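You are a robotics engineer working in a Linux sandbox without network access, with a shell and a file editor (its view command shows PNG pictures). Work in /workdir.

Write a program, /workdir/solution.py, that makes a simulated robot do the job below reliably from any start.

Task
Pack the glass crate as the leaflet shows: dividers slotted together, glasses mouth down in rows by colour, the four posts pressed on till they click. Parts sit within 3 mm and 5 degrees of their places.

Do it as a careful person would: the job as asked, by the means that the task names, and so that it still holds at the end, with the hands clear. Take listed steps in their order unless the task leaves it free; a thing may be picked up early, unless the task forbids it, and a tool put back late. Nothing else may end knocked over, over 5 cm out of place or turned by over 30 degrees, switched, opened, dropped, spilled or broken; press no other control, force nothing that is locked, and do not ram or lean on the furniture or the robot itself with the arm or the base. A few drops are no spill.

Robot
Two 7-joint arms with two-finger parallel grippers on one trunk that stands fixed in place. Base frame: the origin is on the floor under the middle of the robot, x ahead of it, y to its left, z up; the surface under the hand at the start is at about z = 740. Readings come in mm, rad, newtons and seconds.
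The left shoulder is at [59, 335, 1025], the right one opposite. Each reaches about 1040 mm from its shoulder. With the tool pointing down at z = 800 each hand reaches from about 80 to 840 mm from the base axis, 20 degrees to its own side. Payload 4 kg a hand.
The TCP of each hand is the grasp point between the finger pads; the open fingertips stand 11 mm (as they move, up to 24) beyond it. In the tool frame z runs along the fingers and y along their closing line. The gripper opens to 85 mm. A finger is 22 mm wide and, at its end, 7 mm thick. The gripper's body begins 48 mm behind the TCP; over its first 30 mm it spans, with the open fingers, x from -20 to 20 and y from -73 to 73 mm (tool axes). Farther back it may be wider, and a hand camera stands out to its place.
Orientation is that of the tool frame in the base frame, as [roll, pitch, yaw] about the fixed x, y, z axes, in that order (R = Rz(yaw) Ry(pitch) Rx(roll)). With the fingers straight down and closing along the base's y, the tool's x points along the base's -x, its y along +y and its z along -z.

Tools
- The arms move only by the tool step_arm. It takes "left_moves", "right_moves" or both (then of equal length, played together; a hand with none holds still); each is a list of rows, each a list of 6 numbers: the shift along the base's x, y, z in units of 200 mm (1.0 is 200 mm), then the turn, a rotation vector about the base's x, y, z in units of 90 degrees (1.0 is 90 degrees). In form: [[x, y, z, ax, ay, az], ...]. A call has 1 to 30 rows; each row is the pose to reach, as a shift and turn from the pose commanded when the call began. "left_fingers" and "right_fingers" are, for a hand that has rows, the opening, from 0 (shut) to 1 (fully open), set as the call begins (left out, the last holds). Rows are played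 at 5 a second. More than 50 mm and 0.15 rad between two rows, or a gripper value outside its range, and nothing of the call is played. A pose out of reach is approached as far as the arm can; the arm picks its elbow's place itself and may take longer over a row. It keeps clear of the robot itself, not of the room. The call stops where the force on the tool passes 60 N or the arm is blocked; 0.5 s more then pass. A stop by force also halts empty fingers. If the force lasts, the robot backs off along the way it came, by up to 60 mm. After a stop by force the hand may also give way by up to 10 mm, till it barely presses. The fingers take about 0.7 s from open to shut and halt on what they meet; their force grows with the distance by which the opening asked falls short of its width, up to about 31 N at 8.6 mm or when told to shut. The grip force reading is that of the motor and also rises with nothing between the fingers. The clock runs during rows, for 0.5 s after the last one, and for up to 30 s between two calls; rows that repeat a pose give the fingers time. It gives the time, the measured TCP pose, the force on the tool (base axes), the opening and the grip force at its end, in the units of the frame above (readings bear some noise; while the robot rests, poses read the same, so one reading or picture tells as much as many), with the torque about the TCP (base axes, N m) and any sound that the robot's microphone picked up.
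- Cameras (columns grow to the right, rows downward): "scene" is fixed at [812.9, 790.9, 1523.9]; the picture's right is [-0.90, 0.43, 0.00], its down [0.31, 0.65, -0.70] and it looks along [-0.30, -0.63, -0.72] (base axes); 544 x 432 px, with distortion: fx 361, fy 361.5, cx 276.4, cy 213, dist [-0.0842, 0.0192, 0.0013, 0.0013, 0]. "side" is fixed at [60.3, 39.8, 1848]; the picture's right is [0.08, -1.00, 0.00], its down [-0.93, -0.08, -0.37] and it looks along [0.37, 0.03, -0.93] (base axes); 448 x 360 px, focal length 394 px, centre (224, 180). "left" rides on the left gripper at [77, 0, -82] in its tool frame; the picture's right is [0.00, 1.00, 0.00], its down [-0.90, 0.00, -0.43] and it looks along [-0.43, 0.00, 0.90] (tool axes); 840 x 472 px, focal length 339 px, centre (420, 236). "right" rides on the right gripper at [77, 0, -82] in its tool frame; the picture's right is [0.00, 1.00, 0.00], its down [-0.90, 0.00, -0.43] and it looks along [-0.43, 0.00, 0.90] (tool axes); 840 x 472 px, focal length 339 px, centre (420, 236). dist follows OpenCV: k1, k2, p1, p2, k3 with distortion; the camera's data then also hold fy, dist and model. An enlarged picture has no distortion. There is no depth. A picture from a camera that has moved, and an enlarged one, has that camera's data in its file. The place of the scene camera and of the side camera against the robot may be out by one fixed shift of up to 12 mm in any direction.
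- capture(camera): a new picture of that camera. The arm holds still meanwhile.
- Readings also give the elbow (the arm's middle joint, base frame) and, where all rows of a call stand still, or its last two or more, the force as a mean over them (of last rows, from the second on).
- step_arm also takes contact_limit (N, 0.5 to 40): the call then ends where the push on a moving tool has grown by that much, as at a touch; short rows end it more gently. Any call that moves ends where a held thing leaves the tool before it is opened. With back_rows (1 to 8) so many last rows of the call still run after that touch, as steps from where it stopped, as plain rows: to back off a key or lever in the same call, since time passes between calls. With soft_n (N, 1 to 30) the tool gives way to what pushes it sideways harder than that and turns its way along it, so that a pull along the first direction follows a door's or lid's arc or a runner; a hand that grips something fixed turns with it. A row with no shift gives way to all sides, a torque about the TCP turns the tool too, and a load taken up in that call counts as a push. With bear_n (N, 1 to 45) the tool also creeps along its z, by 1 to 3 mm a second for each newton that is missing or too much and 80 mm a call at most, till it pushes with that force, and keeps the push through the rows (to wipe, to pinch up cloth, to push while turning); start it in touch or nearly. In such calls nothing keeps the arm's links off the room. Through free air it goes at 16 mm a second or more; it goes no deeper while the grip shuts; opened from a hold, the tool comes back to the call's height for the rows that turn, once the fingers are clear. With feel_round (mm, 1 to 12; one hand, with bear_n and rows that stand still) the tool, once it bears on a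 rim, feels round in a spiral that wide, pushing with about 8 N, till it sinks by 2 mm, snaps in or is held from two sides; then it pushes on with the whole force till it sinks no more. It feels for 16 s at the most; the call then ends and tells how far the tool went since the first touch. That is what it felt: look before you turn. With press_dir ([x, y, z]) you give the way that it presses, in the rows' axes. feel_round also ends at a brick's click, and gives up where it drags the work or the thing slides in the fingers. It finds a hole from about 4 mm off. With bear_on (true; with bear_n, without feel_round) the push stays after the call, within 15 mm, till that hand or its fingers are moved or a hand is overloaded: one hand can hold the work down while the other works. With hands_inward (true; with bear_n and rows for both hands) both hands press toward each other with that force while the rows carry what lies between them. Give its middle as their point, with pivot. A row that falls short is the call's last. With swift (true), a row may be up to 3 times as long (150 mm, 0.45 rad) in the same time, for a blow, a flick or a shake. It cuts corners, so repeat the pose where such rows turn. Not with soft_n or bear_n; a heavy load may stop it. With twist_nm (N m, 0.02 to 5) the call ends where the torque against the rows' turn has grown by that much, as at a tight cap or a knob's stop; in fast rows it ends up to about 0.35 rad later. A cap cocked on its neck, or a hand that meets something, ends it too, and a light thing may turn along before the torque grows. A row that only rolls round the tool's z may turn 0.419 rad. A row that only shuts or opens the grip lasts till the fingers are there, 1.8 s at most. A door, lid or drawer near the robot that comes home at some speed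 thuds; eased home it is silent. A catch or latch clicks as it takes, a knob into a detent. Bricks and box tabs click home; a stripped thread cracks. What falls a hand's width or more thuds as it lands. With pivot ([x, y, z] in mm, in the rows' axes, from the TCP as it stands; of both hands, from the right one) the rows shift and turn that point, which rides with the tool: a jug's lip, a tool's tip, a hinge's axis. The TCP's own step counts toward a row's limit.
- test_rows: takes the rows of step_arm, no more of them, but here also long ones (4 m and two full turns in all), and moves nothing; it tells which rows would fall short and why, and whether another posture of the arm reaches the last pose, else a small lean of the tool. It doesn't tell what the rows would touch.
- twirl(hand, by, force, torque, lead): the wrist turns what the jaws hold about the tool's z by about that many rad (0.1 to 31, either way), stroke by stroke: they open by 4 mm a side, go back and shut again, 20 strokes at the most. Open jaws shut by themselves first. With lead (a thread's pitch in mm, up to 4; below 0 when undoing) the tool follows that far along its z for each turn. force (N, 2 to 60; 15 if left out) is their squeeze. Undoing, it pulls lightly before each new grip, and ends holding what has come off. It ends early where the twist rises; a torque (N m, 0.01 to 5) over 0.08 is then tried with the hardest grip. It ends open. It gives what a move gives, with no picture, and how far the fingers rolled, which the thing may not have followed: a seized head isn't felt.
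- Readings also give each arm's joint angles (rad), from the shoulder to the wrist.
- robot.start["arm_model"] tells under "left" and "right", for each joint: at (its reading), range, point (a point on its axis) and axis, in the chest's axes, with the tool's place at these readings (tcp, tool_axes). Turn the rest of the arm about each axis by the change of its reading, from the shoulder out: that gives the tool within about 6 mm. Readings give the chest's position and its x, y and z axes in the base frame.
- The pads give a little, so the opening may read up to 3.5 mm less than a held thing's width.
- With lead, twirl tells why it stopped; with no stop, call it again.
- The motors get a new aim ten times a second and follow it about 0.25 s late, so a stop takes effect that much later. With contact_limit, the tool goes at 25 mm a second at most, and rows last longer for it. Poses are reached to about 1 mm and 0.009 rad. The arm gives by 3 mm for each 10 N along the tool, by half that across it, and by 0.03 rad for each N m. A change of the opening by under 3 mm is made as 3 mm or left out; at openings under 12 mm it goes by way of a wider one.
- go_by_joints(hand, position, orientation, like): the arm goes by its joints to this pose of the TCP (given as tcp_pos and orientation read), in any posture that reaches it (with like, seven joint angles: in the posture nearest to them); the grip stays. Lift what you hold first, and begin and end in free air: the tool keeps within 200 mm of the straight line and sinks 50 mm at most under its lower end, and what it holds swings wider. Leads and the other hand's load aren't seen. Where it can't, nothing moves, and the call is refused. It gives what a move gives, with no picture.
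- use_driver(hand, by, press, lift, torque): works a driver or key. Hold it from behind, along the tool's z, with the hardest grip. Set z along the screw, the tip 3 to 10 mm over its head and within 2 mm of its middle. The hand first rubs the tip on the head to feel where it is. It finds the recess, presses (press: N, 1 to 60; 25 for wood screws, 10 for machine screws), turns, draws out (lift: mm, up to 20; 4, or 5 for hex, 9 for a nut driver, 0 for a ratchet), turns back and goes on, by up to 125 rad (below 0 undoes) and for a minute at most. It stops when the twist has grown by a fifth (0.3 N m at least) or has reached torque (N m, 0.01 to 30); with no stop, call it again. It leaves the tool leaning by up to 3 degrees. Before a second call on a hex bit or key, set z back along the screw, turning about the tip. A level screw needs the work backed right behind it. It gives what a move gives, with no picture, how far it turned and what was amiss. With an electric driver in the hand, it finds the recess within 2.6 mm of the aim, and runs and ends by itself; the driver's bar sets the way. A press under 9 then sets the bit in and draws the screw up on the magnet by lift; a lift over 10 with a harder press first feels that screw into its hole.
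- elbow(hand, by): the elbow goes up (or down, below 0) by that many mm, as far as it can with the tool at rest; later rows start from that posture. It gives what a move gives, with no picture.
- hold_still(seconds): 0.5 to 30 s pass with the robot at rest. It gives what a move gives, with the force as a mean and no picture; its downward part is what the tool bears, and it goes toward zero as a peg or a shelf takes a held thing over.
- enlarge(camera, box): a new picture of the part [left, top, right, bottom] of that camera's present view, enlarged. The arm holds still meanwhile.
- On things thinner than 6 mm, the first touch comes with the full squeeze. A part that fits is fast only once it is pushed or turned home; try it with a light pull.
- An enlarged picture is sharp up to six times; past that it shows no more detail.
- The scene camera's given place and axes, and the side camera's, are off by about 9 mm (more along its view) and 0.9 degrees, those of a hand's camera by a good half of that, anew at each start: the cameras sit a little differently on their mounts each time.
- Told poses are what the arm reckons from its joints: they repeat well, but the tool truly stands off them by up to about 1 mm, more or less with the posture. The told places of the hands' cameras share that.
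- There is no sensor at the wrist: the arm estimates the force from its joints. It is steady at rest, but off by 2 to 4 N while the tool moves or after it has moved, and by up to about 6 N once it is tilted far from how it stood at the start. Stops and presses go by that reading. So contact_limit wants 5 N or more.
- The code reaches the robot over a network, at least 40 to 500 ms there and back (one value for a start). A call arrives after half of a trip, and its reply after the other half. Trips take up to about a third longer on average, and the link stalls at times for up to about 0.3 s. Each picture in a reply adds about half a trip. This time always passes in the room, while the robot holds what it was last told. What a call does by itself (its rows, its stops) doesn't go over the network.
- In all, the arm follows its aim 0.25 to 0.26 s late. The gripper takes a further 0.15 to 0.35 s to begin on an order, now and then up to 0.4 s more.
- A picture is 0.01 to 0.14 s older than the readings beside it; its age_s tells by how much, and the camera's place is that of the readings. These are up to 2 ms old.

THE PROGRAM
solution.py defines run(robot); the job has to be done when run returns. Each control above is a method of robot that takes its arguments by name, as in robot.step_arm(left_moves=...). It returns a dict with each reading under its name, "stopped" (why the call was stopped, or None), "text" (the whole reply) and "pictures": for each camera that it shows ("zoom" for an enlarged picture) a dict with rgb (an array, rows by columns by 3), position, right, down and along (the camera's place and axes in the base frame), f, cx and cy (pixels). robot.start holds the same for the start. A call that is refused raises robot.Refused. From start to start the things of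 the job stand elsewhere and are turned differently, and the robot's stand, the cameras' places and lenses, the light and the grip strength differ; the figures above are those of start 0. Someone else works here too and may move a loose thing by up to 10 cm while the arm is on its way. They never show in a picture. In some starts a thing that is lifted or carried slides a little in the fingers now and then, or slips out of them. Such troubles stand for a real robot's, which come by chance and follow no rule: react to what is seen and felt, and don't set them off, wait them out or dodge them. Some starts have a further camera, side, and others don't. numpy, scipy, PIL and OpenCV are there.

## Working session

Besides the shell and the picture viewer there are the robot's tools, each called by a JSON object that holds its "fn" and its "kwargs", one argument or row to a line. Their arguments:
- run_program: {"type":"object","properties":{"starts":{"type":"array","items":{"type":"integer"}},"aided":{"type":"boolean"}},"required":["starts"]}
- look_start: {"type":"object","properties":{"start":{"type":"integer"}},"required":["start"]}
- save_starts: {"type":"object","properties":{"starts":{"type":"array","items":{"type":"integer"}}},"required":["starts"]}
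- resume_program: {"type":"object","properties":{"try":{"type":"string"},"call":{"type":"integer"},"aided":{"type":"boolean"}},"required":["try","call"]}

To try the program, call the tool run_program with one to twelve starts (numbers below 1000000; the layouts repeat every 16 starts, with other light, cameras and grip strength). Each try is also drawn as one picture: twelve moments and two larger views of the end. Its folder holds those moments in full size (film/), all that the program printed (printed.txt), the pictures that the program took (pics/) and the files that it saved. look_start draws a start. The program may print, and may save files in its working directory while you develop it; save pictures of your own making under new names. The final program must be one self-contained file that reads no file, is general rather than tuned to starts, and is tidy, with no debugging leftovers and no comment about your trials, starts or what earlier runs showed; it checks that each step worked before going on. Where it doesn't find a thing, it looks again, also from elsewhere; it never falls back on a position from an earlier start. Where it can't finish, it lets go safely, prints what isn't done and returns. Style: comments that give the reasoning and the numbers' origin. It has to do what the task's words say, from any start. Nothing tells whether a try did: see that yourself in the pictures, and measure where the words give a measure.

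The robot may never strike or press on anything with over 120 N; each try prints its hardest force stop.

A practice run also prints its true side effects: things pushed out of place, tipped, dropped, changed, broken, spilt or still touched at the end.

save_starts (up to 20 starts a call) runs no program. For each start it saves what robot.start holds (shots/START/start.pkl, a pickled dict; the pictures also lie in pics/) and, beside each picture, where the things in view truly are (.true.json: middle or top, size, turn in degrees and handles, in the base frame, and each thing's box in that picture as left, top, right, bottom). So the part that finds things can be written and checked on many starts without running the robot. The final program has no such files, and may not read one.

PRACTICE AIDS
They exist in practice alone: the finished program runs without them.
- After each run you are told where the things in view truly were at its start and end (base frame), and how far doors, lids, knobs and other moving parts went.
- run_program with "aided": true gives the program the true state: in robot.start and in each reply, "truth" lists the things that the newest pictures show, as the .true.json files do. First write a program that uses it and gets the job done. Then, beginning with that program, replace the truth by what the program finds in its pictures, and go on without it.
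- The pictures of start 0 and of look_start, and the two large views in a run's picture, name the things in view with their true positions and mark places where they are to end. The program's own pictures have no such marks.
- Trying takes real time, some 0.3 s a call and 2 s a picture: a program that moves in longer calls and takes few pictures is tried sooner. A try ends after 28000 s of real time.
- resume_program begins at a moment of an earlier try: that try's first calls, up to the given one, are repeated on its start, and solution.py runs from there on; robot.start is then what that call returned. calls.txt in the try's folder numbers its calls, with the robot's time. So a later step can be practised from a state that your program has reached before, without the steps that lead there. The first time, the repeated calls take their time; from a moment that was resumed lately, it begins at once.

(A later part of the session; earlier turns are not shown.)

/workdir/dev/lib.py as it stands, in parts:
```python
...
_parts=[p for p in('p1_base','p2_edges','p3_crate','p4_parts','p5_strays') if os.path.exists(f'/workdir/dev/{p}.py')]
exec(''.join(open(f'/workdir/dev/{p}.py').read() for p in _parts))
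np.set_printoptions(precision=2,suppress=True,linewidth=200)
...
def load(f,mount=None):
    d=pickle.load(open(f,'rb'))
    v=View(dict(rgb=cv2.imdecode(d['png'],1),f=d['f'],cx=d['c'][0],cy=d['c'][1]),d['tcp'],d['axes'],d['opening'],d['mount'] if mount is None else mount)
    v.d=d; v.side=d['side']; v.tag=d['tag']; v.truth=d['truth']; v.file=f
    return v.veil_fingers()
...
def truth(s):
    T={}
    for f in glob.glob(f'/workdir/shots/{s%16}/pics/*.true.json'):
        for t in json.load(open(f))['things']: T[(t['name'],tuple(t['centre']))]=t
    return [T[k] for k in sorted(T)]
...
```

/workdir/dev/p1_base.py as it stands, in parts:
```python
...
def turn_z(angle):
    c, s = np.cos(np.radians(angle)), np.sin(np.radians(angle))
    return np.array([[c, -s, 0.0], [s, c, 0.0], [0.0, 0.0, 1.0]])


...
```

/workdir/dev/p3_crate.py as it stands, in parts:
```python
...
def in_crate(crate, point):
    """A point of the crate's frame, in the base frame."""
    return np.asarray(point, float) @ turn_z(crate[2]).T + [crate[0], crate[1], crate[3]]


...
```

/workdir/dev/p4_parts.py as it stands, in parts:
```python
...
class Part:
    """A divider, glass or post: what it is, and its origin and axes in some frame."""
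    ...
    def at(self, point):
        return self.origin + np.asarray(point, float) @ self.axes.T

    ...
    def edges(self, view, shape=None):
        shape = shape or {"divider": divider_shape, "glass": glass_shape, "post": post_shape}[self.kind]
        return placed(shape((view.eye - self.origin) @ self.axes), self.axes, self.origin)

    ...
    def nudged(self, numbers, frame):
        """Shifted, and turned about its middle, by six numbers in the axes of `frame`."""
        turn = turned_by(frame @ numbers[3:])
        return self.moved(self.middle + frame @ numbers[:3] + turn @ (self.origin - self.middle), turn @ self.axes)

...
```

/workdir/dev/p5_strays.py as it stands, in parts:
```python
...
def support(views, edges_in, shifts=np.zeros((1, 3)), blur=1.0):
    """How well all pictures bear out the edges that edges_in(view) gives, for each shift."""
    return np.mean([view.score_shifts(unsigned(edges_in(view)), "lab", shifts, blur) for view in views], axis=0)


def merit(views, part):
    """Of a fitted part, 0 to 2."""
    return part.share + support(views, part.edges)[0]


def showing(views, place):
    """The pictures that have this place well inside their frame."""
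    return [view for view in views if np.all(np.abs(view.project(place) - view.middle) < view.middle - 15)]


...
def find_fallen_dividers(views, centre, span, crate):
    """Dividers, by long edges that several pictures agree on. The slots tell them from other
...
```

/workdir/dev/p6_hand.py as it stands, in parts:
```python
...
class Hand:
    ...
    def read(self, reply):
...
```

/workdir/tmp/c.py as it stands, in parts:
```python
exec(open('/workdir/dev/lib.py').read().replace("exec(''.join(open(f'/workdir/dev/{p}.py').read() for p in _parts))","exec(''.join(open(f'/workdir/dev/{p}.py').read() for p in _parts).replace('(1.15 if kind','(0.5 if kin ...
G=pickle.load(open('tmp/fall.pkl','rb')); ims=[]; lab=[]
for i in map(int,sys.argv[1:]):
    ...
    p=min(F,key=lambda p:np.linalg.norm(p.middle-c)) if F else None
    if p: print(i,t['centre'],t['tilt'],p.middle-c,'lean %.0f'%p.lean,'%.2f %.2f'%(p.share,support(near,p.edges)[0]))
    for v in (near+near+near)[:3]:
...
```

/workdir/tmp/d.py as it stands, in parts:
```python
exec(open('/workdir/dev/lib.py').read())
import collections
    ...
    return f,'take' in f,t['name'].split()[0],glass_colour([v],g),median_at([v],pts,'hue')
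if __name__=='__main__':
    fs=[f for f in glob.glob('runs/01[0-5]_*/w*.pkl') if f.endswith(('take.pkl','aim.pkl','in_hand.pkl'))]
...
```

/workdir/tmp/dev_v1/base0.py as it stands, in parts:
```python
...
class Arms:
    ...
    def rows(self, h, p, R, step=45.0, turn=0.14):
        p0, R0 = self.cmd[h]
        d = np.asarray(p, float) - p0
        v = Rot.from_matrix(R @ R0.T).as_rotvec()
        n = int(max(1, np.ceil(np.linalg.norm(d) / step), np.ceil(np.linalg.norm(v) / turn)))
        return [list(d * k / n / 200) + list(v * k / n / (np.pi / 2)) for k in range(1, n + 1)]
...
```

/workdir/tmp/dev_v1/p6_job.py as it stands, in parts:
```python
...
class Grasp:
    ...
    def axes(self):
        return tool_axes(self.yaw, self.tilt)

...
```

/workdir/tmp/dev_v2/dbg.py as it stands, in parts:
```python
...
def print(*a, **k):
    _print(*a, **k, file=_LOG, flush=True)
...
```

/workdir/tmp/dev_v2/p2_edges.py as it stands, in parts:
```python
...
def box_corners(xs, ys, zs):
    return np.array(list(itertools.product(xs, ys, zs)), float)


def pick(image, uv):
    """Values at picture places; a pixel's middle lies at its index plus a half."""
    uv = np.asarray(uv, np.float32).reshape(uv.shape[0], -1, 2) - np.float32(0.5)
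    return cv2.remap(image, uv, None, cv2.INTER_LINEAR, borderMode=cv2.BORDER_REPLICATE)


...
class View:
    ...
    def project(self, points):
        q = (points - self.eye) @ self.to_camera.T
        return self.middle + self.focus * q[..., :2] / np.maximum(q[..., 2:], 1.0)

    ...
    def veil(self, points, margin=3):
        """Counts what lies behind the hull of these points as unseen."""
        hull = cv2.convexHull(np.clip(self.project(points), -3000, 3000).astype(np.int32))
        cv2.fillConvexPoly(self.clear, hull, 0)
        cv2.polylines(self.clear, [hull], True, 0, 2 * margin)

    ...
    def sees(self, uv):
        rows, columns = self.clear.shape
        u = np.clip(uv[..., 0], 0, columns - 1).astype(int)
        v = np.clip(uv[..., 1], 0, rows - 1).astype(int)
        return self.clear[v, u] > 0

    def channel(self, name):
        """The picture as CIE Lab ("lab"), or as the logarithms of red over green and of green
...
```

```bash
cd /workdir && time python3 dev/t_fall.py divider | cut -c1-150
```

```text
3 014_start0 w036_surv black div [550.0, 209.0, 791.0] tilt 17 n3 4s
10 014_start1 w036_surv black div [475.0, 102.0, 769.0] tilt 7 n2 3s |*Xw 230mm 21° 0.83/0.54
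15 014_start2 w047_view black div [651.0, 313.0, 768.0] tilt 1 n3 3s
16 014_start2 w050_surv black div [651.0, 313.0, 768.0] tilt 1 n2 3s |*Xb 9mm 1° 0.91/0.67 |*Xb 118mm 30° 0.77/0.60
17 014_start2 w057_surv black div [558.0, 351.0, 772.0] tilt 8 n3 2s
22 014_start3 w033_surv black div [640.0, 319.0, 758.0] tilt 90 n2 2s
26 015_start10 w017_surv white div [430.0, 460.0, 774.0] tilt 5 n3 4s |*Xw 1mm 170° 0.94/0.72 |Xb 2mm 172° 0.87/0.65
29 015_start10 w040_view black div [515.0, 400.0, 768.0] tilt 1 n3 3s
30 015_start10 w043_surv black div [515.0, 400.0, 768.0] tilt 1 n3 2s
35 015_start11 w017_surv white div [464.0, 378.0, 768.0] tilt 1 n3 4s
37 015_start11 w027_surv white div [457.0, 298.0, 769.0] tilt 81 n3 3s |*w 2mm -1° 0.95/0.74 |*Xw 65mm -2° 0.68/0.69
46 015_start4 w014_view white div [491.0, 247.0, 776.0] tilt 94 n3 5s |*w 1mm 0° 0.94/0.87 |Xb 8mm 176° 0.74/0.68
47 015_start4 w017_surv white div [491.0, 247.0, 776.0] tilt 94 n3 4s |Xw 1mm 180° 0.94/0.63 |Xb 14mm 46° 0.80/0.75
48 015_start4 w024_surv white div [495.0, 253.0, 775.0] tilt 95 n3 4s |Xb 8mm 152° 0.85/0.71
50 015_start4 w031_view white div [494.0, 256.0, 775.0] tilt 93 n3 5s
51 015_start4 w034_surv white div [507.0, 309.0, 768.0] tilt 90 n3 4s |*w 1mm 3° 0.95/0.71 |Xb 18mm 46° 0.83/0.72
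52 015_start4 w058_view white div [465.0, 104.0, 787.0] tilt 15 n3 5s |*w 0mm -1° 0.91/0.74 |*Xw 31mm 9° 0.76/0.61
54 015_start4 w061_surv white div [465.0, 104.0, 787.0] tilt 15 n2 4s |Xb 17mm 46° 0.92/0.76 |Xb 5mm 165° 0.86/0.56 |Xb 46mm 47° 0.79/0.67
55 015_start4 w061_surv white div [496.0, 271.0, 772.0] tilt 94 n3 4s |*w 1mm -0° 0.98/0.72 |Xb 17mm 46° 0.92/0.76 |Xb 5mm 165° 0.86/0.56 |Xb 46mm 47°
61 015_start5 w014_view white div [418.0, 330.0, 758.0] tilt 110 n3 6s |*w 0mm -0° 0.98/0.89 |Xw 9mm 180° 0.80/0.66
62 015_start5 w017_surv white div [418.0, 330.0, 758.0] tilt 110 n3 5s |*w 1mm -5° 0.95/0.78 |Xb 22mm 154° 0.75/0.66 |Xw 16mm 165° 0.73/0.69
63 015_start6 w014_view white div [446.0, 142.0, 767.0] tilt 6 n3 5s |Xb 9mm 179° 0.85/0.75 |*w 1mm 0° 0.75/0.74 |Xb 28mm 125° 0.69/0.73
64 015_start6 w017_surv white div [446.0, 142.0, 767.0] tilt 6 n3 5s
65 015_start6 w031_view white div [406.0, 164.0, 755.0] tilt 90 n3 5s |*w 0mm -2° 0.94/0.89 |Xb 2mm 171° 0.83/0.71
67 015_start6 w044_surv white div [441.0, 169.0, 769.0] tilt 2 n3 5s |Xb 3mm 170° 0.79/0.71
68 015_start6 w085_view black div [544.0, 243.0, 768.0] tilt 1 n3 5s |*Xb 5mm 161° 0.82/0.71
69 015_start6 w085_view white div [441.0, 169.0, 769.0] tilt 2 n3 5s |Xb 5mm 161° 0.82/0.71 |*w 1mm -0° 0.68/0.68
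70 015_start6 w088_surv black div [544.0, 243.0, 768.0] tilt 1 n3 4s
77 015_start6 w145_view white div [441.0, 169.0, 769.0] tilt 2 n3 3s
81 015_start7 w045_surv black div [615.0, 116.0, 786.0] tilt 8 n2 4s
82 015_start7 w049_view black div [617.0, 124.0, 788.0] tilt 9 n3 5s |*b 1mm -0° 0.95/0.72 |Xb 12mm 173° 0.80/0.69 |Xw 21mm 16° 0.77/0.66
83 015_start7 w052_surv black div [617.0, 124.0, 788.0] tilt 9 n2 4s
92 015_start8 w017_surv white div [651.0, 180.0, 752.0] tilt 90 n2 4s |Xw 1mm 180° 0.95/0.69
95 015_start9 w014_view white div [454.0, 291.0, 762.0] tilt 90 n3 5s |*w 1mm 0° 0.97/0.90 |Xb 12mm 171° 0.74/0.65
96 015_start9 w017_surv white div [454.0, 291.0, 762.0] tilt 90 n3 4s |*w 1mm -0° 0.98/0.91 |Xw 23mm 180° 0.84/0.70
107 013_start0 w023_arou black div [499.0, 41.0, 771.0] tilt 93 n3 5s
125 013_start3 w023_arou black div [511.0, 9.0, 779.0] tilt 8 n3 6s |*b 1mm -0° 0.91/0.72 |Xb 0mm 176° 0.88/0.80
129 013_start4 w015_arou white div [515.0, 255.0, 775.0] tilt 93 n3 5s |*w 0mm -1° 0.97/0.88 |Xw 6mm 22° 0.86/0.71
133 013_start5 w015_arou white div [439.0, 280.0, 789.0] tilt 15 n3 5s |*w 1mm 0° 0.94/0.78 |Xb 1mm 180° 0.90/0.75
59 of 82 found, 25 with false
real	3m5.811s
user	6m5.088s
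sys	0m2.103s
```

```bash
cd /workdir && cat > tmp/e.py <<'E'
exec(open('/workdir/dev/lib.py').read().replace("exec(''.join(open(f'/workdir/dev/{p}.py').read() for p in _parts))","exec(''.join(open(f'/workdir/dev/{p}.py').read() for p in _parts).replace('if abs(slots[0] - slots[1]) > 0.12 and merit(near, divider) > 1.36','if merit(near, divider) > 1.0'))"))
from multiprocessing import Pool
cv2.setNumThreads(1)
G=pickle.load(open('tmp/fall.pkl','rb'))
def one(i):
    global print
    r,fs,t,T=G[i]; vs=[load(f) for f in fs]; print=lambda *a:None
    survey='survey' in fs[0]
    c=np.mean([v.eye for v in vs],axis=0)[:2] if survey else np.array(t['centre'][:2])+30; span=330 if survey else 170
    C=[x for x in T+truth(int(r.split('start')[1])) if 'crate' in x['name']][0]; C=np.array([*C['centre'][:2],C['yaw'],740.])
    for v in vs:
        if survey: v.veil(in_crate(C, box_corners((-116, 116), (-116, 116), (0, 50))))
    return i,C,[dict(vars(p)) for p in find_fallen_dividers(vs,c,span,C)]
if __name__=='__main__':
    with Pool(2) as P: R=P.map(one,[i for i,g in enumerate(G) if 'divider' in g[2]['name']],1)
    pickle.dump(R,open('tmp/divc.pkl','wb'))
E
time python3 tmp/e.py
cat > tmp/f.py <<'E'
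exec(open('/workdir/dev/lib.py').read())
G=pickle.load(open('tmp/fall.pkl','rb')); R=pickle.load(open('tmp/divc.pkl','rb')); rows=[]; done=set()
for i,C,F in R:
    r,fs,t,T=G[i]
    if fs[0] in done: continue
    done.add(fs[0]); vs=[load(f) for f in fs]; T=[x for x in T if 'divider' in x['name']]
    for v in vs:
        if 'survey' in fs[0]: v.veil(in_crate(C, box_corners((-116, 116), (-116, 116), (0, 50))))
    for d in F:
        p=Part('divider',d['colour'],d['origin'],d['axes']); p.share=d['share']
        if p.axes[2,2]<0: p=p.nudged(np.array([0,0,0,180.,0,0]),p.axes); p.share=d['share']
        near=showing(vs,p.middle)
        x=min(T,key=lambda x:np.linalg.norm(x['centre']-p.middle)); e=(x['centre']-p.middle)@p.axes
        tl=min(x['tilt'],180-x['tilt']); ok=np.linalg.norm(e)<5 and abs(tl-p.lean)<12
        nearT=abs(e[0])<94 and np.hypot(e[1],e[2])<25
        fl=p.nudged(np.array([0,0,0,180.,0,0]),p.axes)
        sl=[support(near,lambda v:w.edges(v,slot_shape))[0] for w in (p,fl)]
        rows.append(dict(i=i,ok=ok,near=nearT,e=e,col=x['name'][0],lean=p.lean,tilt=x['tilt'],share=p.share,sup=support(near,p.edges)[0],sl=sl,light=d['light'],n=len(near),mid=p.middle,tc=x['centre'],origin=p.origin,axes=p.axes))
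pickle.dump(rows,open('tmp/rows.pkl','wb'))
seen=set()
for r in sorted(rows,key=lambda r:-r['share']):
    if r['ok'] and r['lean']<45 and (r['i'],tuple(r['tc'])) not in seen and r['tc'][2] not in (765,766):
        seen.add((r['i'],tuple(r['tc']))); print(r['i'],r['col'],r['tc'],'lean %.0f/%d'%(r['lean'],r['tilt']),'%.2f %.2f'%(r['share'],r['sup']),np.round(r['sl'],2),np.round(r['light'],2))
print('far false')
for r in sorted(rows,key=lambda r:-r['share']-r['sup']):
    if not r['near'] and r['share']+r['sup']>1.3: print(r['i'],r['mid'].round(),'lean %.0f'%r['lean'],'%.2f %.2f'%(r['share'],r['sup']),np.round(r['sl'],2),np.round(r['light'],2))
E
python3 tmp/f.py | cut -c1-120 | head -90
```

```text
real	3m3.169s
user	5m59.271s
sys	0m1.862s
Traceback (most recent call last):
  File "/workdir/tmp/f.py", line 18, in <module>
    rows.append(dict(i=i,ok=ok,near=nearT,e=e,col=x['name'][0],lean=p.lean,tilt=x['tilt'],share=p.share,sup=support(near,p.edges)[0],sl=sl,light=d['light'],n=len(near),mid=p.middle,tc=x['centre'],origin=p.origin,axes=p.axes))
                                                                                                                                                 ~^^^^^^^^^
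KeyError: 'light'
```

```bash
cd /workdir && sed -i "s/light=d\['light'\]/light=(divider_colour(near,p),p.light)[1]/" tmp/f.py && python3 tmp/f.py | cut -c1-120 | head -90
```

```text
29 b [515.0, 400.0, 768.0] lean 2/1 0.96 0.76 [0.57 0.64] [0.27 0.7  0.49]
10 b [475.0, 102.0, 769.0] lean 7/7 0.96 0.59 [0.39 0.49] [0.39 0.2 ]
113 b [537.0, 248.0, 773.0] lean 5/4 0.96 0.76 [0.51 0.73] [0.26 0.55 0.34]
3 b [550.0, 209.0, 791.0] lean 18/17 0.95 0.47 [0.35 0.41] [0.37 0.45]
82 b [617.0, 124.0, 788.0] lean 9/9 0.95 0.72 [0.46 0.8 ] [0.8  0.3  0.29]
26 w [430.0, 460.0, 774.0] lean 5/5 0.94 0.72 [0.55 0.68] [1.83 1.61 1.3 ]
9 b [475.0, 102.0, 769.0] lean 7/7 0.94 0.73 [0.38 0.61] [0.43 0.38 0.28]
133 w [439.0, 280.0, 789.0] lean 15/15 0.94 0.78 [0.73 0.51] [1.89 1.95 1.89]
68 b [544.0, 243.0, 768.0] lean 2/1 0.92 0.74 [0.54 0.51] [0.44 0.66 0.57]
15 b [651.0, 313.0, 768.0] lean 2/1 0.92 0.77 [0.56 0.66] [0.38 0.58 0.46]
2 b [550.0, 209.0, 791.0] lean 17/17 0.92 0.70 [0.38 0.58] [0.31 0.54 0.41]
134 w [439.0, 280.0, 789.0] lean 16/15 0.91 0.52 [0.42 0.3 ] [1.59 1.46]
52 w [465.0, 104.0, 787.0] lean 14/15 0.91 0.74 [0.57 0.4 ] [1.41 1.64 1.38]
125 b [511.0, 9.0, 779.0] lean 8/8 0.91 0.72 [0.4  0.73] [0.28 0.86 0.31]
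30 b [515.0, 400.0, 768.0] lean 2/1 0.90 0.74 [0.67 0.63] [0.64 0.41 0.31]
80 b [615.0, 116.0, 786.0] lean 8/8 0.90 0.71 [0.38 0.62] [0.65 0.26 0.37]
70 b [544.0, 243.0, 768.0] lean 1/1 0.89 0.66 [0.63 0.6 ] [0.58 0.54 0.37]
25 w [430.0, 460.0, 774.0] lean 5/5 0.88 0.79 [0.74 0.57] [1.54 1.62 1.6 ]
34 w [464.0, 378.0, 768.0] lean 1/1 0.87 0.82 [0.65 0.56] [1.36 1.34 1.39]
35 w [464.0, 378.0, 768.0] lean 2/1 0.86 0.85 [0.72 0.75] [1.76 1.31 1.18]
17 b [558.0, 351.0, 772.0] lean 7/8 0.84 0.56 [0.5 0.6] [0.72 0.65 0.47]
63 w [446.0, 142.0, 767.0] lean 6/6 0.75 0.74 [0.82 0.54] [1.61 1.61 1.64]
77 w [441.0, 169.0, 769.0] lean 2/2 0.71 0.79 [0.76 0.69] [1.51 1.44 1.56]
67 w [441.0, 169.0, 769.0] lean 2/2 0.68 0.64 [0.49 0.58] [1.57 1.59 1.15]
68 w [441.0, 169.0, 769.0] lean 2/2 0.68 0.68 [0.74 0.31] [1.62 1.58 1.47]
70 w [441.0, 169.0, 769.0] lean 2/2 0.62 0.63 [0.48 0.56] [1.53 1.42 1.1 ]
71 w [441.0, 169.0, 769.0] lean 2/2 0.56 0.62 [0.43 0.59] [1.52 1.51 1.07]
far false
58 [680. 365. 794.] lean 39 0.88 0.67 [0.64 0.63] [0.8  0.33]
51 [660. 367. 750.] lean 90 0.88 0.65 [0.18 0.18] [0.74 0.5 ]
48 [678. 366. 797.] lean 39 0.86 0.65 [0.64 0.63] [0.8  0.35]
54 [662. 368. 746.] lean 89 0.81 0.66 [0.19 0.17] [0.74 0.53]
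71 [250. 258. 740.] lean 89 0.81 0.65 [0.22 0.2 ] [1.23 1.25 0.87]
47 [678. 356. 795.] lean 40 0.80 0.65 [0.63 0.64] [0.78 0.37]
47 [679. 363. 795.] lean 40 0.79 0.65 [0.65 0.63] [0.78 0.37]
58 [681. 358. 795.] lean 47 0.78 0.64 [0.57 0.59] [0.76 0.56]
1 [475. 353. 794.] lean 10 0.71 0.68 [0.79 0.78] [1.96 1.02 1.05]
7 [248. 171. 742.] lean 36 0.76 0.63 [0.6  0.57] [1.09 1.1  1.05]
10 [243. 171. 738.] lean 38 0.82 0.56 [0.55 0.52] [1.04 1.07 0.71]
96 [342. 351. 742.] lean 26 0.72 0.66 [0.64 0.61] [1.55 1.2  1.05]
51 [403. 431. 744.] lean 18 0.70 0.68 [0.62 0.59] [1.17 0.88 0.79]
10 [631. 271. 764.] lean 28 0.83 0.54 [0.49 0.33] [1.51 1.15]
8 [426. 232. 795.] lean 30 0.72 0.66 [0.68 0.75] [1.33 1.9  1.36]
16 [748. 381. 769.] lean 31 0.77 0.60 [0.57 0.76] [0.7  1.28]
60 [403. 414. 757.] lean 24 0.73 0.64 [0.65 0.58] [0.92 0.99 1.04]
83 [431. 397. 751.] lean 15 0.74 0.63 [0.75 0.66] [0.97 0.84 0.66]
65 [578. 256. 748.] lean 90 0.73 0.62 [0.17 0.21] [0.79 0.8  0.71]
63 [562. 274. 793.] lean 13 0.72 0.63 [0.6  0.55] [0.66 1.06]
29 [640. 397. 774.] lean 27 0.72 0.63 [0.59 0.29] [1.18 1.42]
51 [405. 385. 767.] lean 22 0.74 0.61 [0.66 0.7 ] [1.12 0.88 0.68]
39 [311. 438. 748.] lean 68 0.70 0.64 [0.16 0.16] [1.33 1.14 0.98]
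8 [255. 171. 749.] lean 43 0.81 0.53 [0.46 0.57] [0.96 0.99 0.7 ]
80 [587.  89. 795.] lean 22 0.68 0.66 [0.64 0.56] [1.55 0.9  1.81]
13 [750. 374. 778.] lean 18 0.80 0.54 [0.54 0.55] [1.22 1.29]
1 [476. 358. 795.] lean 10 0.67 0.67 [0.81 0.77] [1.96 0.92 1.03]
0 [309. 374. 760.] lean 33 0.68 0.65 [0.66 0.69] [1.01 1.19 0.95]
78 [779. 417. 773.] lean 23 0.74 0.59 [0.59 0.6 ] [1.36 1.24]
3 [306. 388. 752.] lean 35 0.66 0.68 [0.75 0.74] [1.27 1.04 0.71]
49 [544. 493. 760.] lean 45 0.67 0.66 [0.47 0.4 ] [1.01 0.78]
1 [474. 342. 793.] lean 10 0.67 0.66 [0.81 0.83] [1.96 1.07 1.03]
51 [403. 420. 746.] lean 17 0.67 0.66 [0.58 0.52] [1.15 0.89 0.74]
71 [458. 623. 849.] lean 89 0.78 0.55 [0.23 0.15] [0.68 0.97]
91 [666. 229. 766.] lean 11 0.68 0.65 [0.68 0.66] [0.83 0.65 0.81]
8 [425. 233. 794.] lean 29 0.69 0.64 [0.68 0.71] [1.37 1.89 1.34]
67 [506. 286. 733.] lean 16 0.67 0.66 [0.65 0.64] [0.75 0.41 0.44]
129 [403. 382. 757.] lean 36 0.76 0.56 [0.69 0.67] [1.09 1.09 1.13]
1 [307. 354. 760.] lean 39 0.67 0.66 [0.76 0.77] [1.12 0.89 0.56]
79 [590. 366. 799.] lean 9 0.86 0.46 [0.32 0.27] [1.34 1.1 ]
80 [587.  77. 792.] lean 27 0.72 0.59 [0.67 0.59] [1.57 0.8  1.05]
29 [642. 397. 772.] lean 29 0.69 0.63 [0.45 0.45] [1.44 1.42]
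0 [311. 387. 761.] lean 33 0.68 0.63 [0.66 0.7 ] [1.04 1.27 1.06]
1 [307. 386. 754.] lean 35 0.65 0.66 [0.75 0.76] [1.38 1.05 0.7 ]
10 [249. 167. 742.] lean 35 0.78 0.53 [0.44 0.43] [0.94 1.07 0.72]
48 [708. 402. 752.] lean 49 0.73 0.59 [0.55 0.57] [0.78 0.41]
39 [313. 438. 753.] lean 74 0.67 0.64 [0.17 0.16] [1.33 1.15 0.98]
0 [311. 380. 761.] lean 33 0.68 0.63 [0.67 0.69] [1.02 1.22 1.  ]
47 [709. 402. 751.] lean 49 0.71 0.60 [0.53 0.54] [0.78 0.43]
39 [316. 454. 757.] lean 79 0.67 0.64 [0.21 0.16] [1.35 1.17 1.02]
48 [402. 432. 751.] lean 31 0.65 0.66 [0.72 0.57] [1.03 0.91 0.79]
81 [431. 344. 753.] lean 16 0.69 0.62 [0.72 0.62] [0.95 0.84 0.66]
60 [405. 422. 758.] lean 24 0.69 0.62 [0.67 0.58] [0.94 0.99 1.06]
54 [398. 424. 747.] lean 25 0.65 0.65 [0.65 0.58] [0.99 0.91 0.76]
112 [644. 193. 755.] lean 20 0.69 0.61 [0.42 0.41] [1.47 1.43]
28 [590. 499. 800.] lean 11 0.90 0.40 [0.16 0.27] [0.6]
16 [657. 367. 795.] lean 87 0.70 0.60 [0.36 0.28] [1.37 1.01]
16 [739. 370. 777.] lean 28 0.69 0.62 [0.46 0.49] [0.74 1.29]
48 [406. 415. 759.] lean 20 0.67 0.63 [0.62 0.59] [1.15 0.96 0.76]
129 [399. 355. 757.] lean 37 0.73 0.57 [0.64 0.61] [1.08 1.04 1.1 ]
3 [304. 387. 750.] lean 36 0.62 0.68 [0.76 0.74] [1.27 1.07 0.73]
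78 [428. 344. 746.] lean 41 0.69 0.61 [0.63 0.62] [0.88 0.86 0.8 ]
```

```bash
cd /workdir && cat > tmp/g.py <<'E'
exec(open('/workdir/dev/lib.py').read())
G=pickle.load(open('tmp/fall.pkl','rb')); rows=pickle.load(open('tmp/rows.pkl','rb'))
last=None
for r in rows:
    if r['i']!=last:
        last=r['i']; fs=G[last][1]; vs=[load(f) for f in fs]
        C=[x for x in G[last][3]+truth(int(G[last][0].split('start')[1])) if 'crate' in x['name']][0]; C=np.array([*C['centre'][:2],C['yaw'],740.])
        for v in vs:
            if 'survey' in fs[0]: v.veil(in_crate(C, box_corners((-116, 116), (-116, 116), (0, 50))))
            v.med=np.median(v.channel("lab")[v.clear > 0, 0])
    p=Part('divider',None,r['origin'],r['axes'])
    face=p.at(box_corners([x for x in np.arange(-88,89,8) if abs(abs(x)-32)>4],[0],(7,18,29))); L=[];H=[]
    for v in showing(vs,p.middle):
        uv=v.project(face); s=v.sees(uv)
        L.append(pick(v.channel('lab'),uv)[:,0,0][s]/v.med); H.append(pick(v.channel('hue'),uv)[:,0][s])
    r['L']=np.concatenate(L); r['H']=np.concatenate(H)
pickle.dump(rows,open('tmp/rows2.pkl','wb'))
E
python3 tmp/g.py; cat > tmp/h.py <<'E'
import pickle,numpy as np,collections
np.set_printoptions(precision=2,suppress=True,linewidth=200)
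rows=pickle.load(open('tmp/rows2.pkl','rb'))
for c in 'wb':
    R=[r for r in rows if r['ok'] and r['col']==c and len(r['L'])]
    H=np.concatenate([r['H'] for r in R]); L=np.concatenate([r['L'] for r in R]); q=[2,5,10,25,50,75,90,95,98]
    print(c,len(R),'L',np.percentile(L,q),'\n  h0',np.percentile(H[:,0],q),'\n  h1',np.percentile(H[:,1],q))
def plain(r):
    if len(r['L'])<20: return 0,'b'
    g=(r['H'][:,0]<8)&(np.abs(r['H'][:,1])<9)
    w,b=np.mean(g&(r['L']>1.05)),np.mean((r['L']<0.8)&(r['H'][:,0]<13)&(np.abs(r['H'][:,1])<9))
    return max(w,b),'wb'[int(b>w)]
for r in rows: r['plain'],r['c']=plain(r); r['m']=r['share']+r['sup']+r['plain']
best={}
for r in rows:
    if r['near']:
        k=(r['i'],tuple(r['tc']))
        if k not in best or r['m']>best[k]['m']: best[k]=r
B=list(best.values()); print('best near',len(B),'ok',sum(r['ok'] for r in B))
print('true m',np.percentile([r['m'] for r in B if r['ok']],[0,2,5,10,25,50]),'plain',np.percentile([r['plain'] for r in B if r['ok']],[0,2,5,10,25,50]))
for r in sorted(B,key=lambda r:-r['m']):
    if (not r['ok'] and r['m']>2.0) or (r['ok'] and (r['m']<2.1 or r['c']!=r['col'])): print(r['ok'],r['i'],r['col'],r['c'],r['tc'],r['e'],'lean %.0f/%d %.2f %.2f %.2f = %.2f'%(r['lean'],r['tilt'],r['share'],r['sup'],r['plain'],r['m']),r['n'])
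print('far')
for r in sorted(rows,key=lambda r:-r['m']):
    if not r['near'] and r['m']>2.0: print(r['i'],r['c'],r['mid'].round(),'lean %.0f %.2f %.2f %.2f = %.2f'%(r['lean'],r['share'],r['sup'],r['plain'],r['m']),np.round(r['sl'],2),r['n'])
print('flat slots',sorted(round(abs(r['sl'][0]-r['sl'][1]),2) for r in B if r['ok'] and r['lean']>45)[:8])
E
python3 tmp/h.py | cut -c1-150 | head -80
```

```text
w 159 L [0.72 0.89 1.09 1.33 1.54 1.7  1.88 1.98 2.04] 
  h0 [-1.06 -0.91 -0.72 -0.08  0.38  1.69  3.91  5.31  7.22] 
  h1 [-1.61 -1.04 -0.26  0.08  0.74  1.52  3.19  4.6   6.01]
b 186 L [0.19 0.24 0.28 0.37 0.5  0.65 0.76 0.83 0.93] 
  h0 [-0.62  0.41  1.67  3.88  7.12 13.02 17.33 19.37 21.43] 
  h1 [-4.2  -3.27 -2.53 -0.77  1.02  2.67  3.72  4.26  4.98]
best near 190 ok 165
true m [1.59 1.87 1.94 2.04 2.23 2.49] plain [0.25 0.33 0.39 0.49 0.67 0.96]
False 48 b b [681.0, 363.0, 766.0] [-2.42 -7.64  0.47] lean 28/0 0.85 0.71 0.98 = 2.53 2
False 2 w w [503.0, 59.0, 765.0] [ 2.77 -7.8  -1.79] lean 24/0 0.89 0.80 0.82 = 2.51 2
False 14 w w [504.0, 361.0, 766.0] [ 2.97  1.07 -5.59] lean 0/0 0.70 0.78 0.99 = 2.47 3
False 2 w w [438.0, 56.0, 765.0] [  5.44 -10.4   -0.85] lean 36/0 0.88 0.69 0.90 = 2.46 2
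False 82 w w [581.0, 87.0, 765.0] [-0.33 -8.34  1.43] lean 27/0 0.86 0.78 0.81 = 2.45 3
False 129 w w [469.0, 79.0, 765.0] [-1.59  5.4  -0.53] lean 22/0 0.86 0.71 0.81 = 2.38 2
False 80 w w [645.0, 81.0, 765.0] [-0.48 -4.3   0.44] lean 13/0 0.86 0.76 0.74 = 2.37 3
False 49 b b [626.0, 369.0, 766.0] [0.55 0.37 5.41] lean 3/0 0.92 0.56 0.88 = 2.35 2
False 47 b b [626.0, 369.0, 766.0] [ 2.72 -3.15 -2.43] lean 13/0 0.87 0.54 0.90 = 2.31 2
False 80 w w [581.0, 87.0, 765.0] [ 1.38 -7.86 -6.02] lean 28/0 0.67 0.76 0.85 = 2.28 3
False 92 b b [660.0, 290.0, 766.0] [ 0.58 -3.34 -4.57] lean 16/0 0.76 0.64 0.77 = 2.18 2
False 54 b b [626.0, 369.0, 766.0] [ 2.89 -4.37  1.27] lean 15/0 0.86 0.56 0.74 = 2.16 2
False 125 w w [516.0, 42.0, 765.0] [ 0.83  5.48 -1.71] lean 22/2 0.72 0.73 0.65 = 2.10 3
True 28 b b [530.0, 470.0, 766.0] [-0.12 -2.33  0.53] lean 7/0 0.93 0.68 0.49 = 2.10 3
True 36 b b [561.0, 421.0, 766.0] [ 1.02 -2.   -0.36] lean 8/0 0.89 0.70 0.50 = 2.10 2
True 65 b b [561.0, 293.0, 766.0] [0.17 0.82 0.8 ] lean 0/0 0.89 0.71 0.50 = 2.10 3
True 70 b b [544.0, 243.0, 768.0] [ 0.47 -0.02  0.06] lean 1/1 0.89 0.66 0.55 = 2.09 3
False 135 w w [439.0, 280.0, 789.0] [-6.73  0.75  4.1 ] lean 16/15 0.64 0.44 1.00 = 2.07 3
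True 135 b b [403.0, 104.0, 786.0] [-0.43 -0.57  0.88] lean 88/90 0.87 0.61 0.59 = 2.07 3
False 51 b b [626.0, 369.0, 766.0] [ -1.24  -5.01 -18.46] lean 23/0 0.75 0.45 0.85 = 2.05 2
True 67 b b [561.0, 293.0, 766.0] [ 1.03  0.15 -3.69] lean 1/0 0.82 0.56 0.67 = 2.05 3
True 123 b b [660.0, 330.0, 766.0] [ 0.52 -0.87  1.62] lean 0/0 0.93 0.61 0.51 = 2.04 2
True 91 b b [660.0, 290.0, 766.0] [-0.26 -3.67  1.25] lean 11/0 0.92 0.70 0.41 = 2.03 3
True 129 b b [626.0, 369.0, 766.0] [-0.25  1.77  1.21] lean 6/0 0.90 0.55 0.57 = 2.03 3
True 13 b b [669.0, 370.0, 766.0] [0.55 0.24 1.07] lean 0/0 0.88 0.68 0.46 = 2.02 3
True 124 b b [660.0, 330.0, 766.0] [0.26 2.99 1.12] lean 10/0 0.87 0.69 0.46 = 2.02 3
True 34 b b [561.0, 421.0, 766.0] [-0.61 -0.1  -0.4 ] lean 0/0 0.85 0.74 0.41 = 2.00 3
True 37 b b [561.0, 421.0, 766.0] [-0.35 -0.28  0.43] lean 1/0 0.95 0.57 0.48 = 2.00 3
True 123 b b [605.0, 335.0, 766.0] [2.02 1.3  2.22] lean 8/0 0.85 0.77 0.35 = 1.97 2
True 25 b b [585.0, 468.0, 766.0] [0.72 0.72 1.57] lean 1/0 0.92 0.64 0.37 = 1.93 3
True 133 b b [510.0, 413.0, 766.0] [-0.97 -1.75  1.44] lean 6/0 0.81 0.73 0.38 = 1.93 2
True 17 b b [558.0, 351.0, 772.0] [-1.22 -0.4  -2.51] lean 7/8 0.84 0.56 0.49 = 1.89 3
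True 135 w w [415.0, 146.0, 765.0] [-0.97  0.65  0.18] lean 0/0 0.81 0.72 0.35 = 1.89 3
True 63 b b [561.0, 293.0, 766.0] [ 0.64  1.33 -0.46] lean 0/0 0.79 0.76 0.33 = 1.88 2
True 35 b b [561.0, 421.0, 766.0] [ 0.06 -0.14  0.55] lean 1/0 0.88 0.56 0.43 = 1.87 3
True 63 b b [506.0, 294.0, 766.0] [-0.35 -0.33  4.2 ] lean 2/0 0.76 0.67 0.30 = 1.74 3
True 117 b b [669.0, 370.0, 766.0] [-0.41 -0.46 -1.4 ] lean 1/0 0.85 0.58 0.29 = 1.73 2
True 133 b b [565.0, 412.0, 766.0] [0.82 1.77 1.61] lean 7/0 0.81 0.54 0.25 = 1.59 2
far
78 w [779. 417. 773.] lean 23 0.74 0.59 1.00 = 2.33 [0.59 0.6 ] 2
112 w [644. 193. 755.] lean 20 0.69 0.61 1.00 = 2.30 [0.42 0.41] 2
112 w [645. 184. 755.] lean 20 0.70 0.58 1.00 = 2.28 [0.38 0.31] 2
10 w [631. 271. 764.] lean 28 0.83 0.54 0.88 = 2.25 [0.49 0.33] 2
8 w [426. 232. 795.] lean 30 0.72 0.66 0.88 = 2.25 [0.68 0.75] 3
8 w [425. 233. 794.] lean 29 0.69 0.64 0.91 = 2.24 [0.68 0.71] 3
15 w [761. 358. 757.] lean 4 0.69 0.55 0.99 = 2.23 [0.35 0.5 ] 3
2 w [673. 362. 764.] lean 12 0.73 0.50 1.00 = 2.23 [0.55 0.52] 2
9 w [641. 144. 766.] lean 21 0.75 0.48 1.00 = 2.22 [0.49 0.44] 2
112 w [642. 192. 754.] lean 14 0.67 0.58 0.95 = 2.20 [0.57 0.62] 2
15 w [761. 360. 760.] lean 3 0.65 0.55 0.99 = 2.20 [0.36 0.49] 3
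118 w [767. 395. 755.] lean 18 0.72 0.54 0.93 = 2.19 [0.36 0.5 ] 2
15 w [762. 361. 757.] lean 4 0.66 0.55 0.98 = 2.19 [0.34 0.46] 3
29 w [641. 402. 774.] lean 18 0.69 0.53 0.96 = 2.18 [0.53 0.74] 2
79 w [596. 373. 807.] lean 20 0.81 0.43 0.94 = 2.17 [0.54 0.7 ] 2
39 w [672. 397. 781.] lean 21 0.68 0.52 0.96 = 2.15 [0.61 0.7 ] 2
10 w [626. 285. 775.] lean 15 0.74 0.48 0.93 = 2.15 [0.61 0.76] 2
79 w [758. 411. 788.] lean 46 0.71 0.58 0.86 = 2.15 [0.58 0.47] 2
35 w [766. 450. 785.] lean 29 0.63 0.55 0.95 = 2.14 [0.4  0.51] 2
13 w [750. 374. 778.] lean 18 0.80 0.54 0.80 = 2.14 [0.54 0.55] 2
2 w [675. 371. 752.] lean 10 0.65 0.50 0.99 = 2.13 [0.54 0.4 ] 2
96 w [803. 401. 766.] lean 28 0.63 0.55 0.95 = 2.13 [0.38 0.29] 2
14 w [757. 361. 755.] lean 28 0.57 0.55 1.00 = 2.13 [0.58 0.67] 2
96 w [300. 581. 737.] lean 89 0.70 0.57 0.85 = 2.12 [0.2  0.15] 2
16 w [759. 367. 751.] lean 41 0.68 0.62 0.83 = 2.12 [0.72 0.5 ] 2
3 w [771. 428. 762.] lean 33 0.63 0.55 0.94 = 2.12 [0.37 0.4 ] 2
130 w [767. 385. 754.] lean 8 0.58 0.55 0.99 = 2.12 [0.47 0.56] 3
124 w [744. 326. 760.] lean 11 0.72 0.58 0.83 = 2.12 [0.4  0.58] 3
29 w [640. 397. 774.] lean 27 0.72 0.63 0.77 = 2.12 [0.59 0.29] 2
17 w [757. 357. 758.] lean 39 0.61 0.51 0.99 = 2.11 [0.4  0.42] 2
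15 w [773. 405. 760.] lean 3 0.64 0.48 0.97 = 2.10 [0.35 0.46] 3
39 w [762. 447. 788.] lean 32 0.61 0.55 0.94 = 2.10 [0.37 0.42] 2
68 w [679. 342. 780.] lean 16 0.73 0.43 0.93 = 2.10 [0.3  0.42] 2
```

```bash
cd /workdir && cat > tmp/h.py <<'E'
exec(open('/workdir/dev/lib.py').read())
rows=pickle.load(open('tmp/rows2.pkl','rb')); G=pickle.load(open('tmp/fall.pkl','rb'))
def plain(r):
    if len(r['L'])<20: return 0,'b'
    g=np.linalg.norm(r['H'],axis=1)<9
    w,b=np.mean(g&(r['L']>1.05)),np.mean((r['L']<0.85))
    return max(w,b),'wb'[int(b>w)]
for r in rows: r['plain'],r['c']=plain(r); r['m']=r['share']+r['sup']+r['plain']
first={}
for i,g in enumerate(G): first.setdefault(g[1][0],i)
def same(t,r):
    A=turn_z(t['yaw']); gap=np.abs((r['mid']-t['centre'])@A)
    return np.all(gap<(94,20,35)) and abs(A[:,0]@r['axes'][:,0])>0.97
def rule(r):
    d=(r['sl'][0]-r['sl'][1])*(1 if r['c']=='w' else -1)
    if r['plain']<0.7 or r['share']+r['sup']<1.36: return False
    return abs(d)>0.12 if r['lean']>45 else (d>0.12 or (r['share']>0.83 and r['share']+r['sup']>1.5))
n=[0,0,0]
for i,(run,fs,t,T) in enumerate(G):
    if 'divider' not in t['name']: continue
    others=[x for x in T if 'divider' in x['name'] and x['centre']!=t['centre']]
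    R=[r for r in rows if r['i']==first[fs[0]] and r['c']==t['name'][0] and rule(r) and not any((same(x,r) if x['tilt']<30 else np.linalg.norm(x['centre']-r['mid'])<40) for x in others)]
    if not R: n[1]+=1; print('miss',i,t['name'][0],t['centre'],t['tilt'],fs[0][-12:]); continue
    r=max(R,key=lambda r:r['m']); ok=r['ok'] and r['tc']==t['centre']; n[0 if ok else 2]+=1
    if not ok: print('WRONG',i,t['name'][0],t['centre'],t['tilt'],r['mid'].round(),'lean %.0f %.2f %.2f %.2f'%(r['lean'],r['share'],r['sup'],r['plain']),np.round(r['sl'],2),r['n'],fs[0][-12:])
print(n)
E
python3 tmp/h.py | cut -c1-150 | head -80
```

```text
miss 3 b [550.0, 209.0, 791.0] 17 6_survey.pkl
WRONG 16 b [651.0, 313.0, 768.0] 1 [647. 310. 776.] lean 2 0.91 0.67 1.00 [0.32 0.49] 2 0_survey.pkl
miss 17 b [558.0, 351.0, 772.0] 8 7_survey.pkl
miss 22 b [640.0, 319.0, 758.0] 90 3_survey.pkl
miss 47 w [491.0, 247.0, 776.0] 94 7_survey.pkl
miss 48 w [495.0, 253.0, 775.0] 95 4_survey.pkl
miss 50 w [494.0, 256.0, 775.0] 93 ws_round.pkl
WRONG 53 w [496.0, 271.0, 772.0] 94 [465. 104. 787.] lean 14 0.91 0.74 0.99 [0.57 0.4 ] 3 ws_round.pkl
miss 54 w [465.0, 104.0, 787.0] 15 1_survey.pkl
miss 64 w [446.0, 142.0, 767.0] 6 7_survey.pkl
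miss 67 w [441.0, 169.0, 769.0] 2 4_survey.pkl
miss 77 w [441.0, 169.0, 769.0] 2 ws_round.pkl
miss 81 b [615.0, 116.0, 786.0] 8 5_survey.pkl
miss 83 b [617.0, 124.0, 788.0] 9 2_survey.pkl
miss 92 w [651.0, 180.0, 752.0] 90 7_survey.pkl
miss 107 b [499.0, 41.0, 771.0] 93 3_around.pkl
[66, 14, 2]
```

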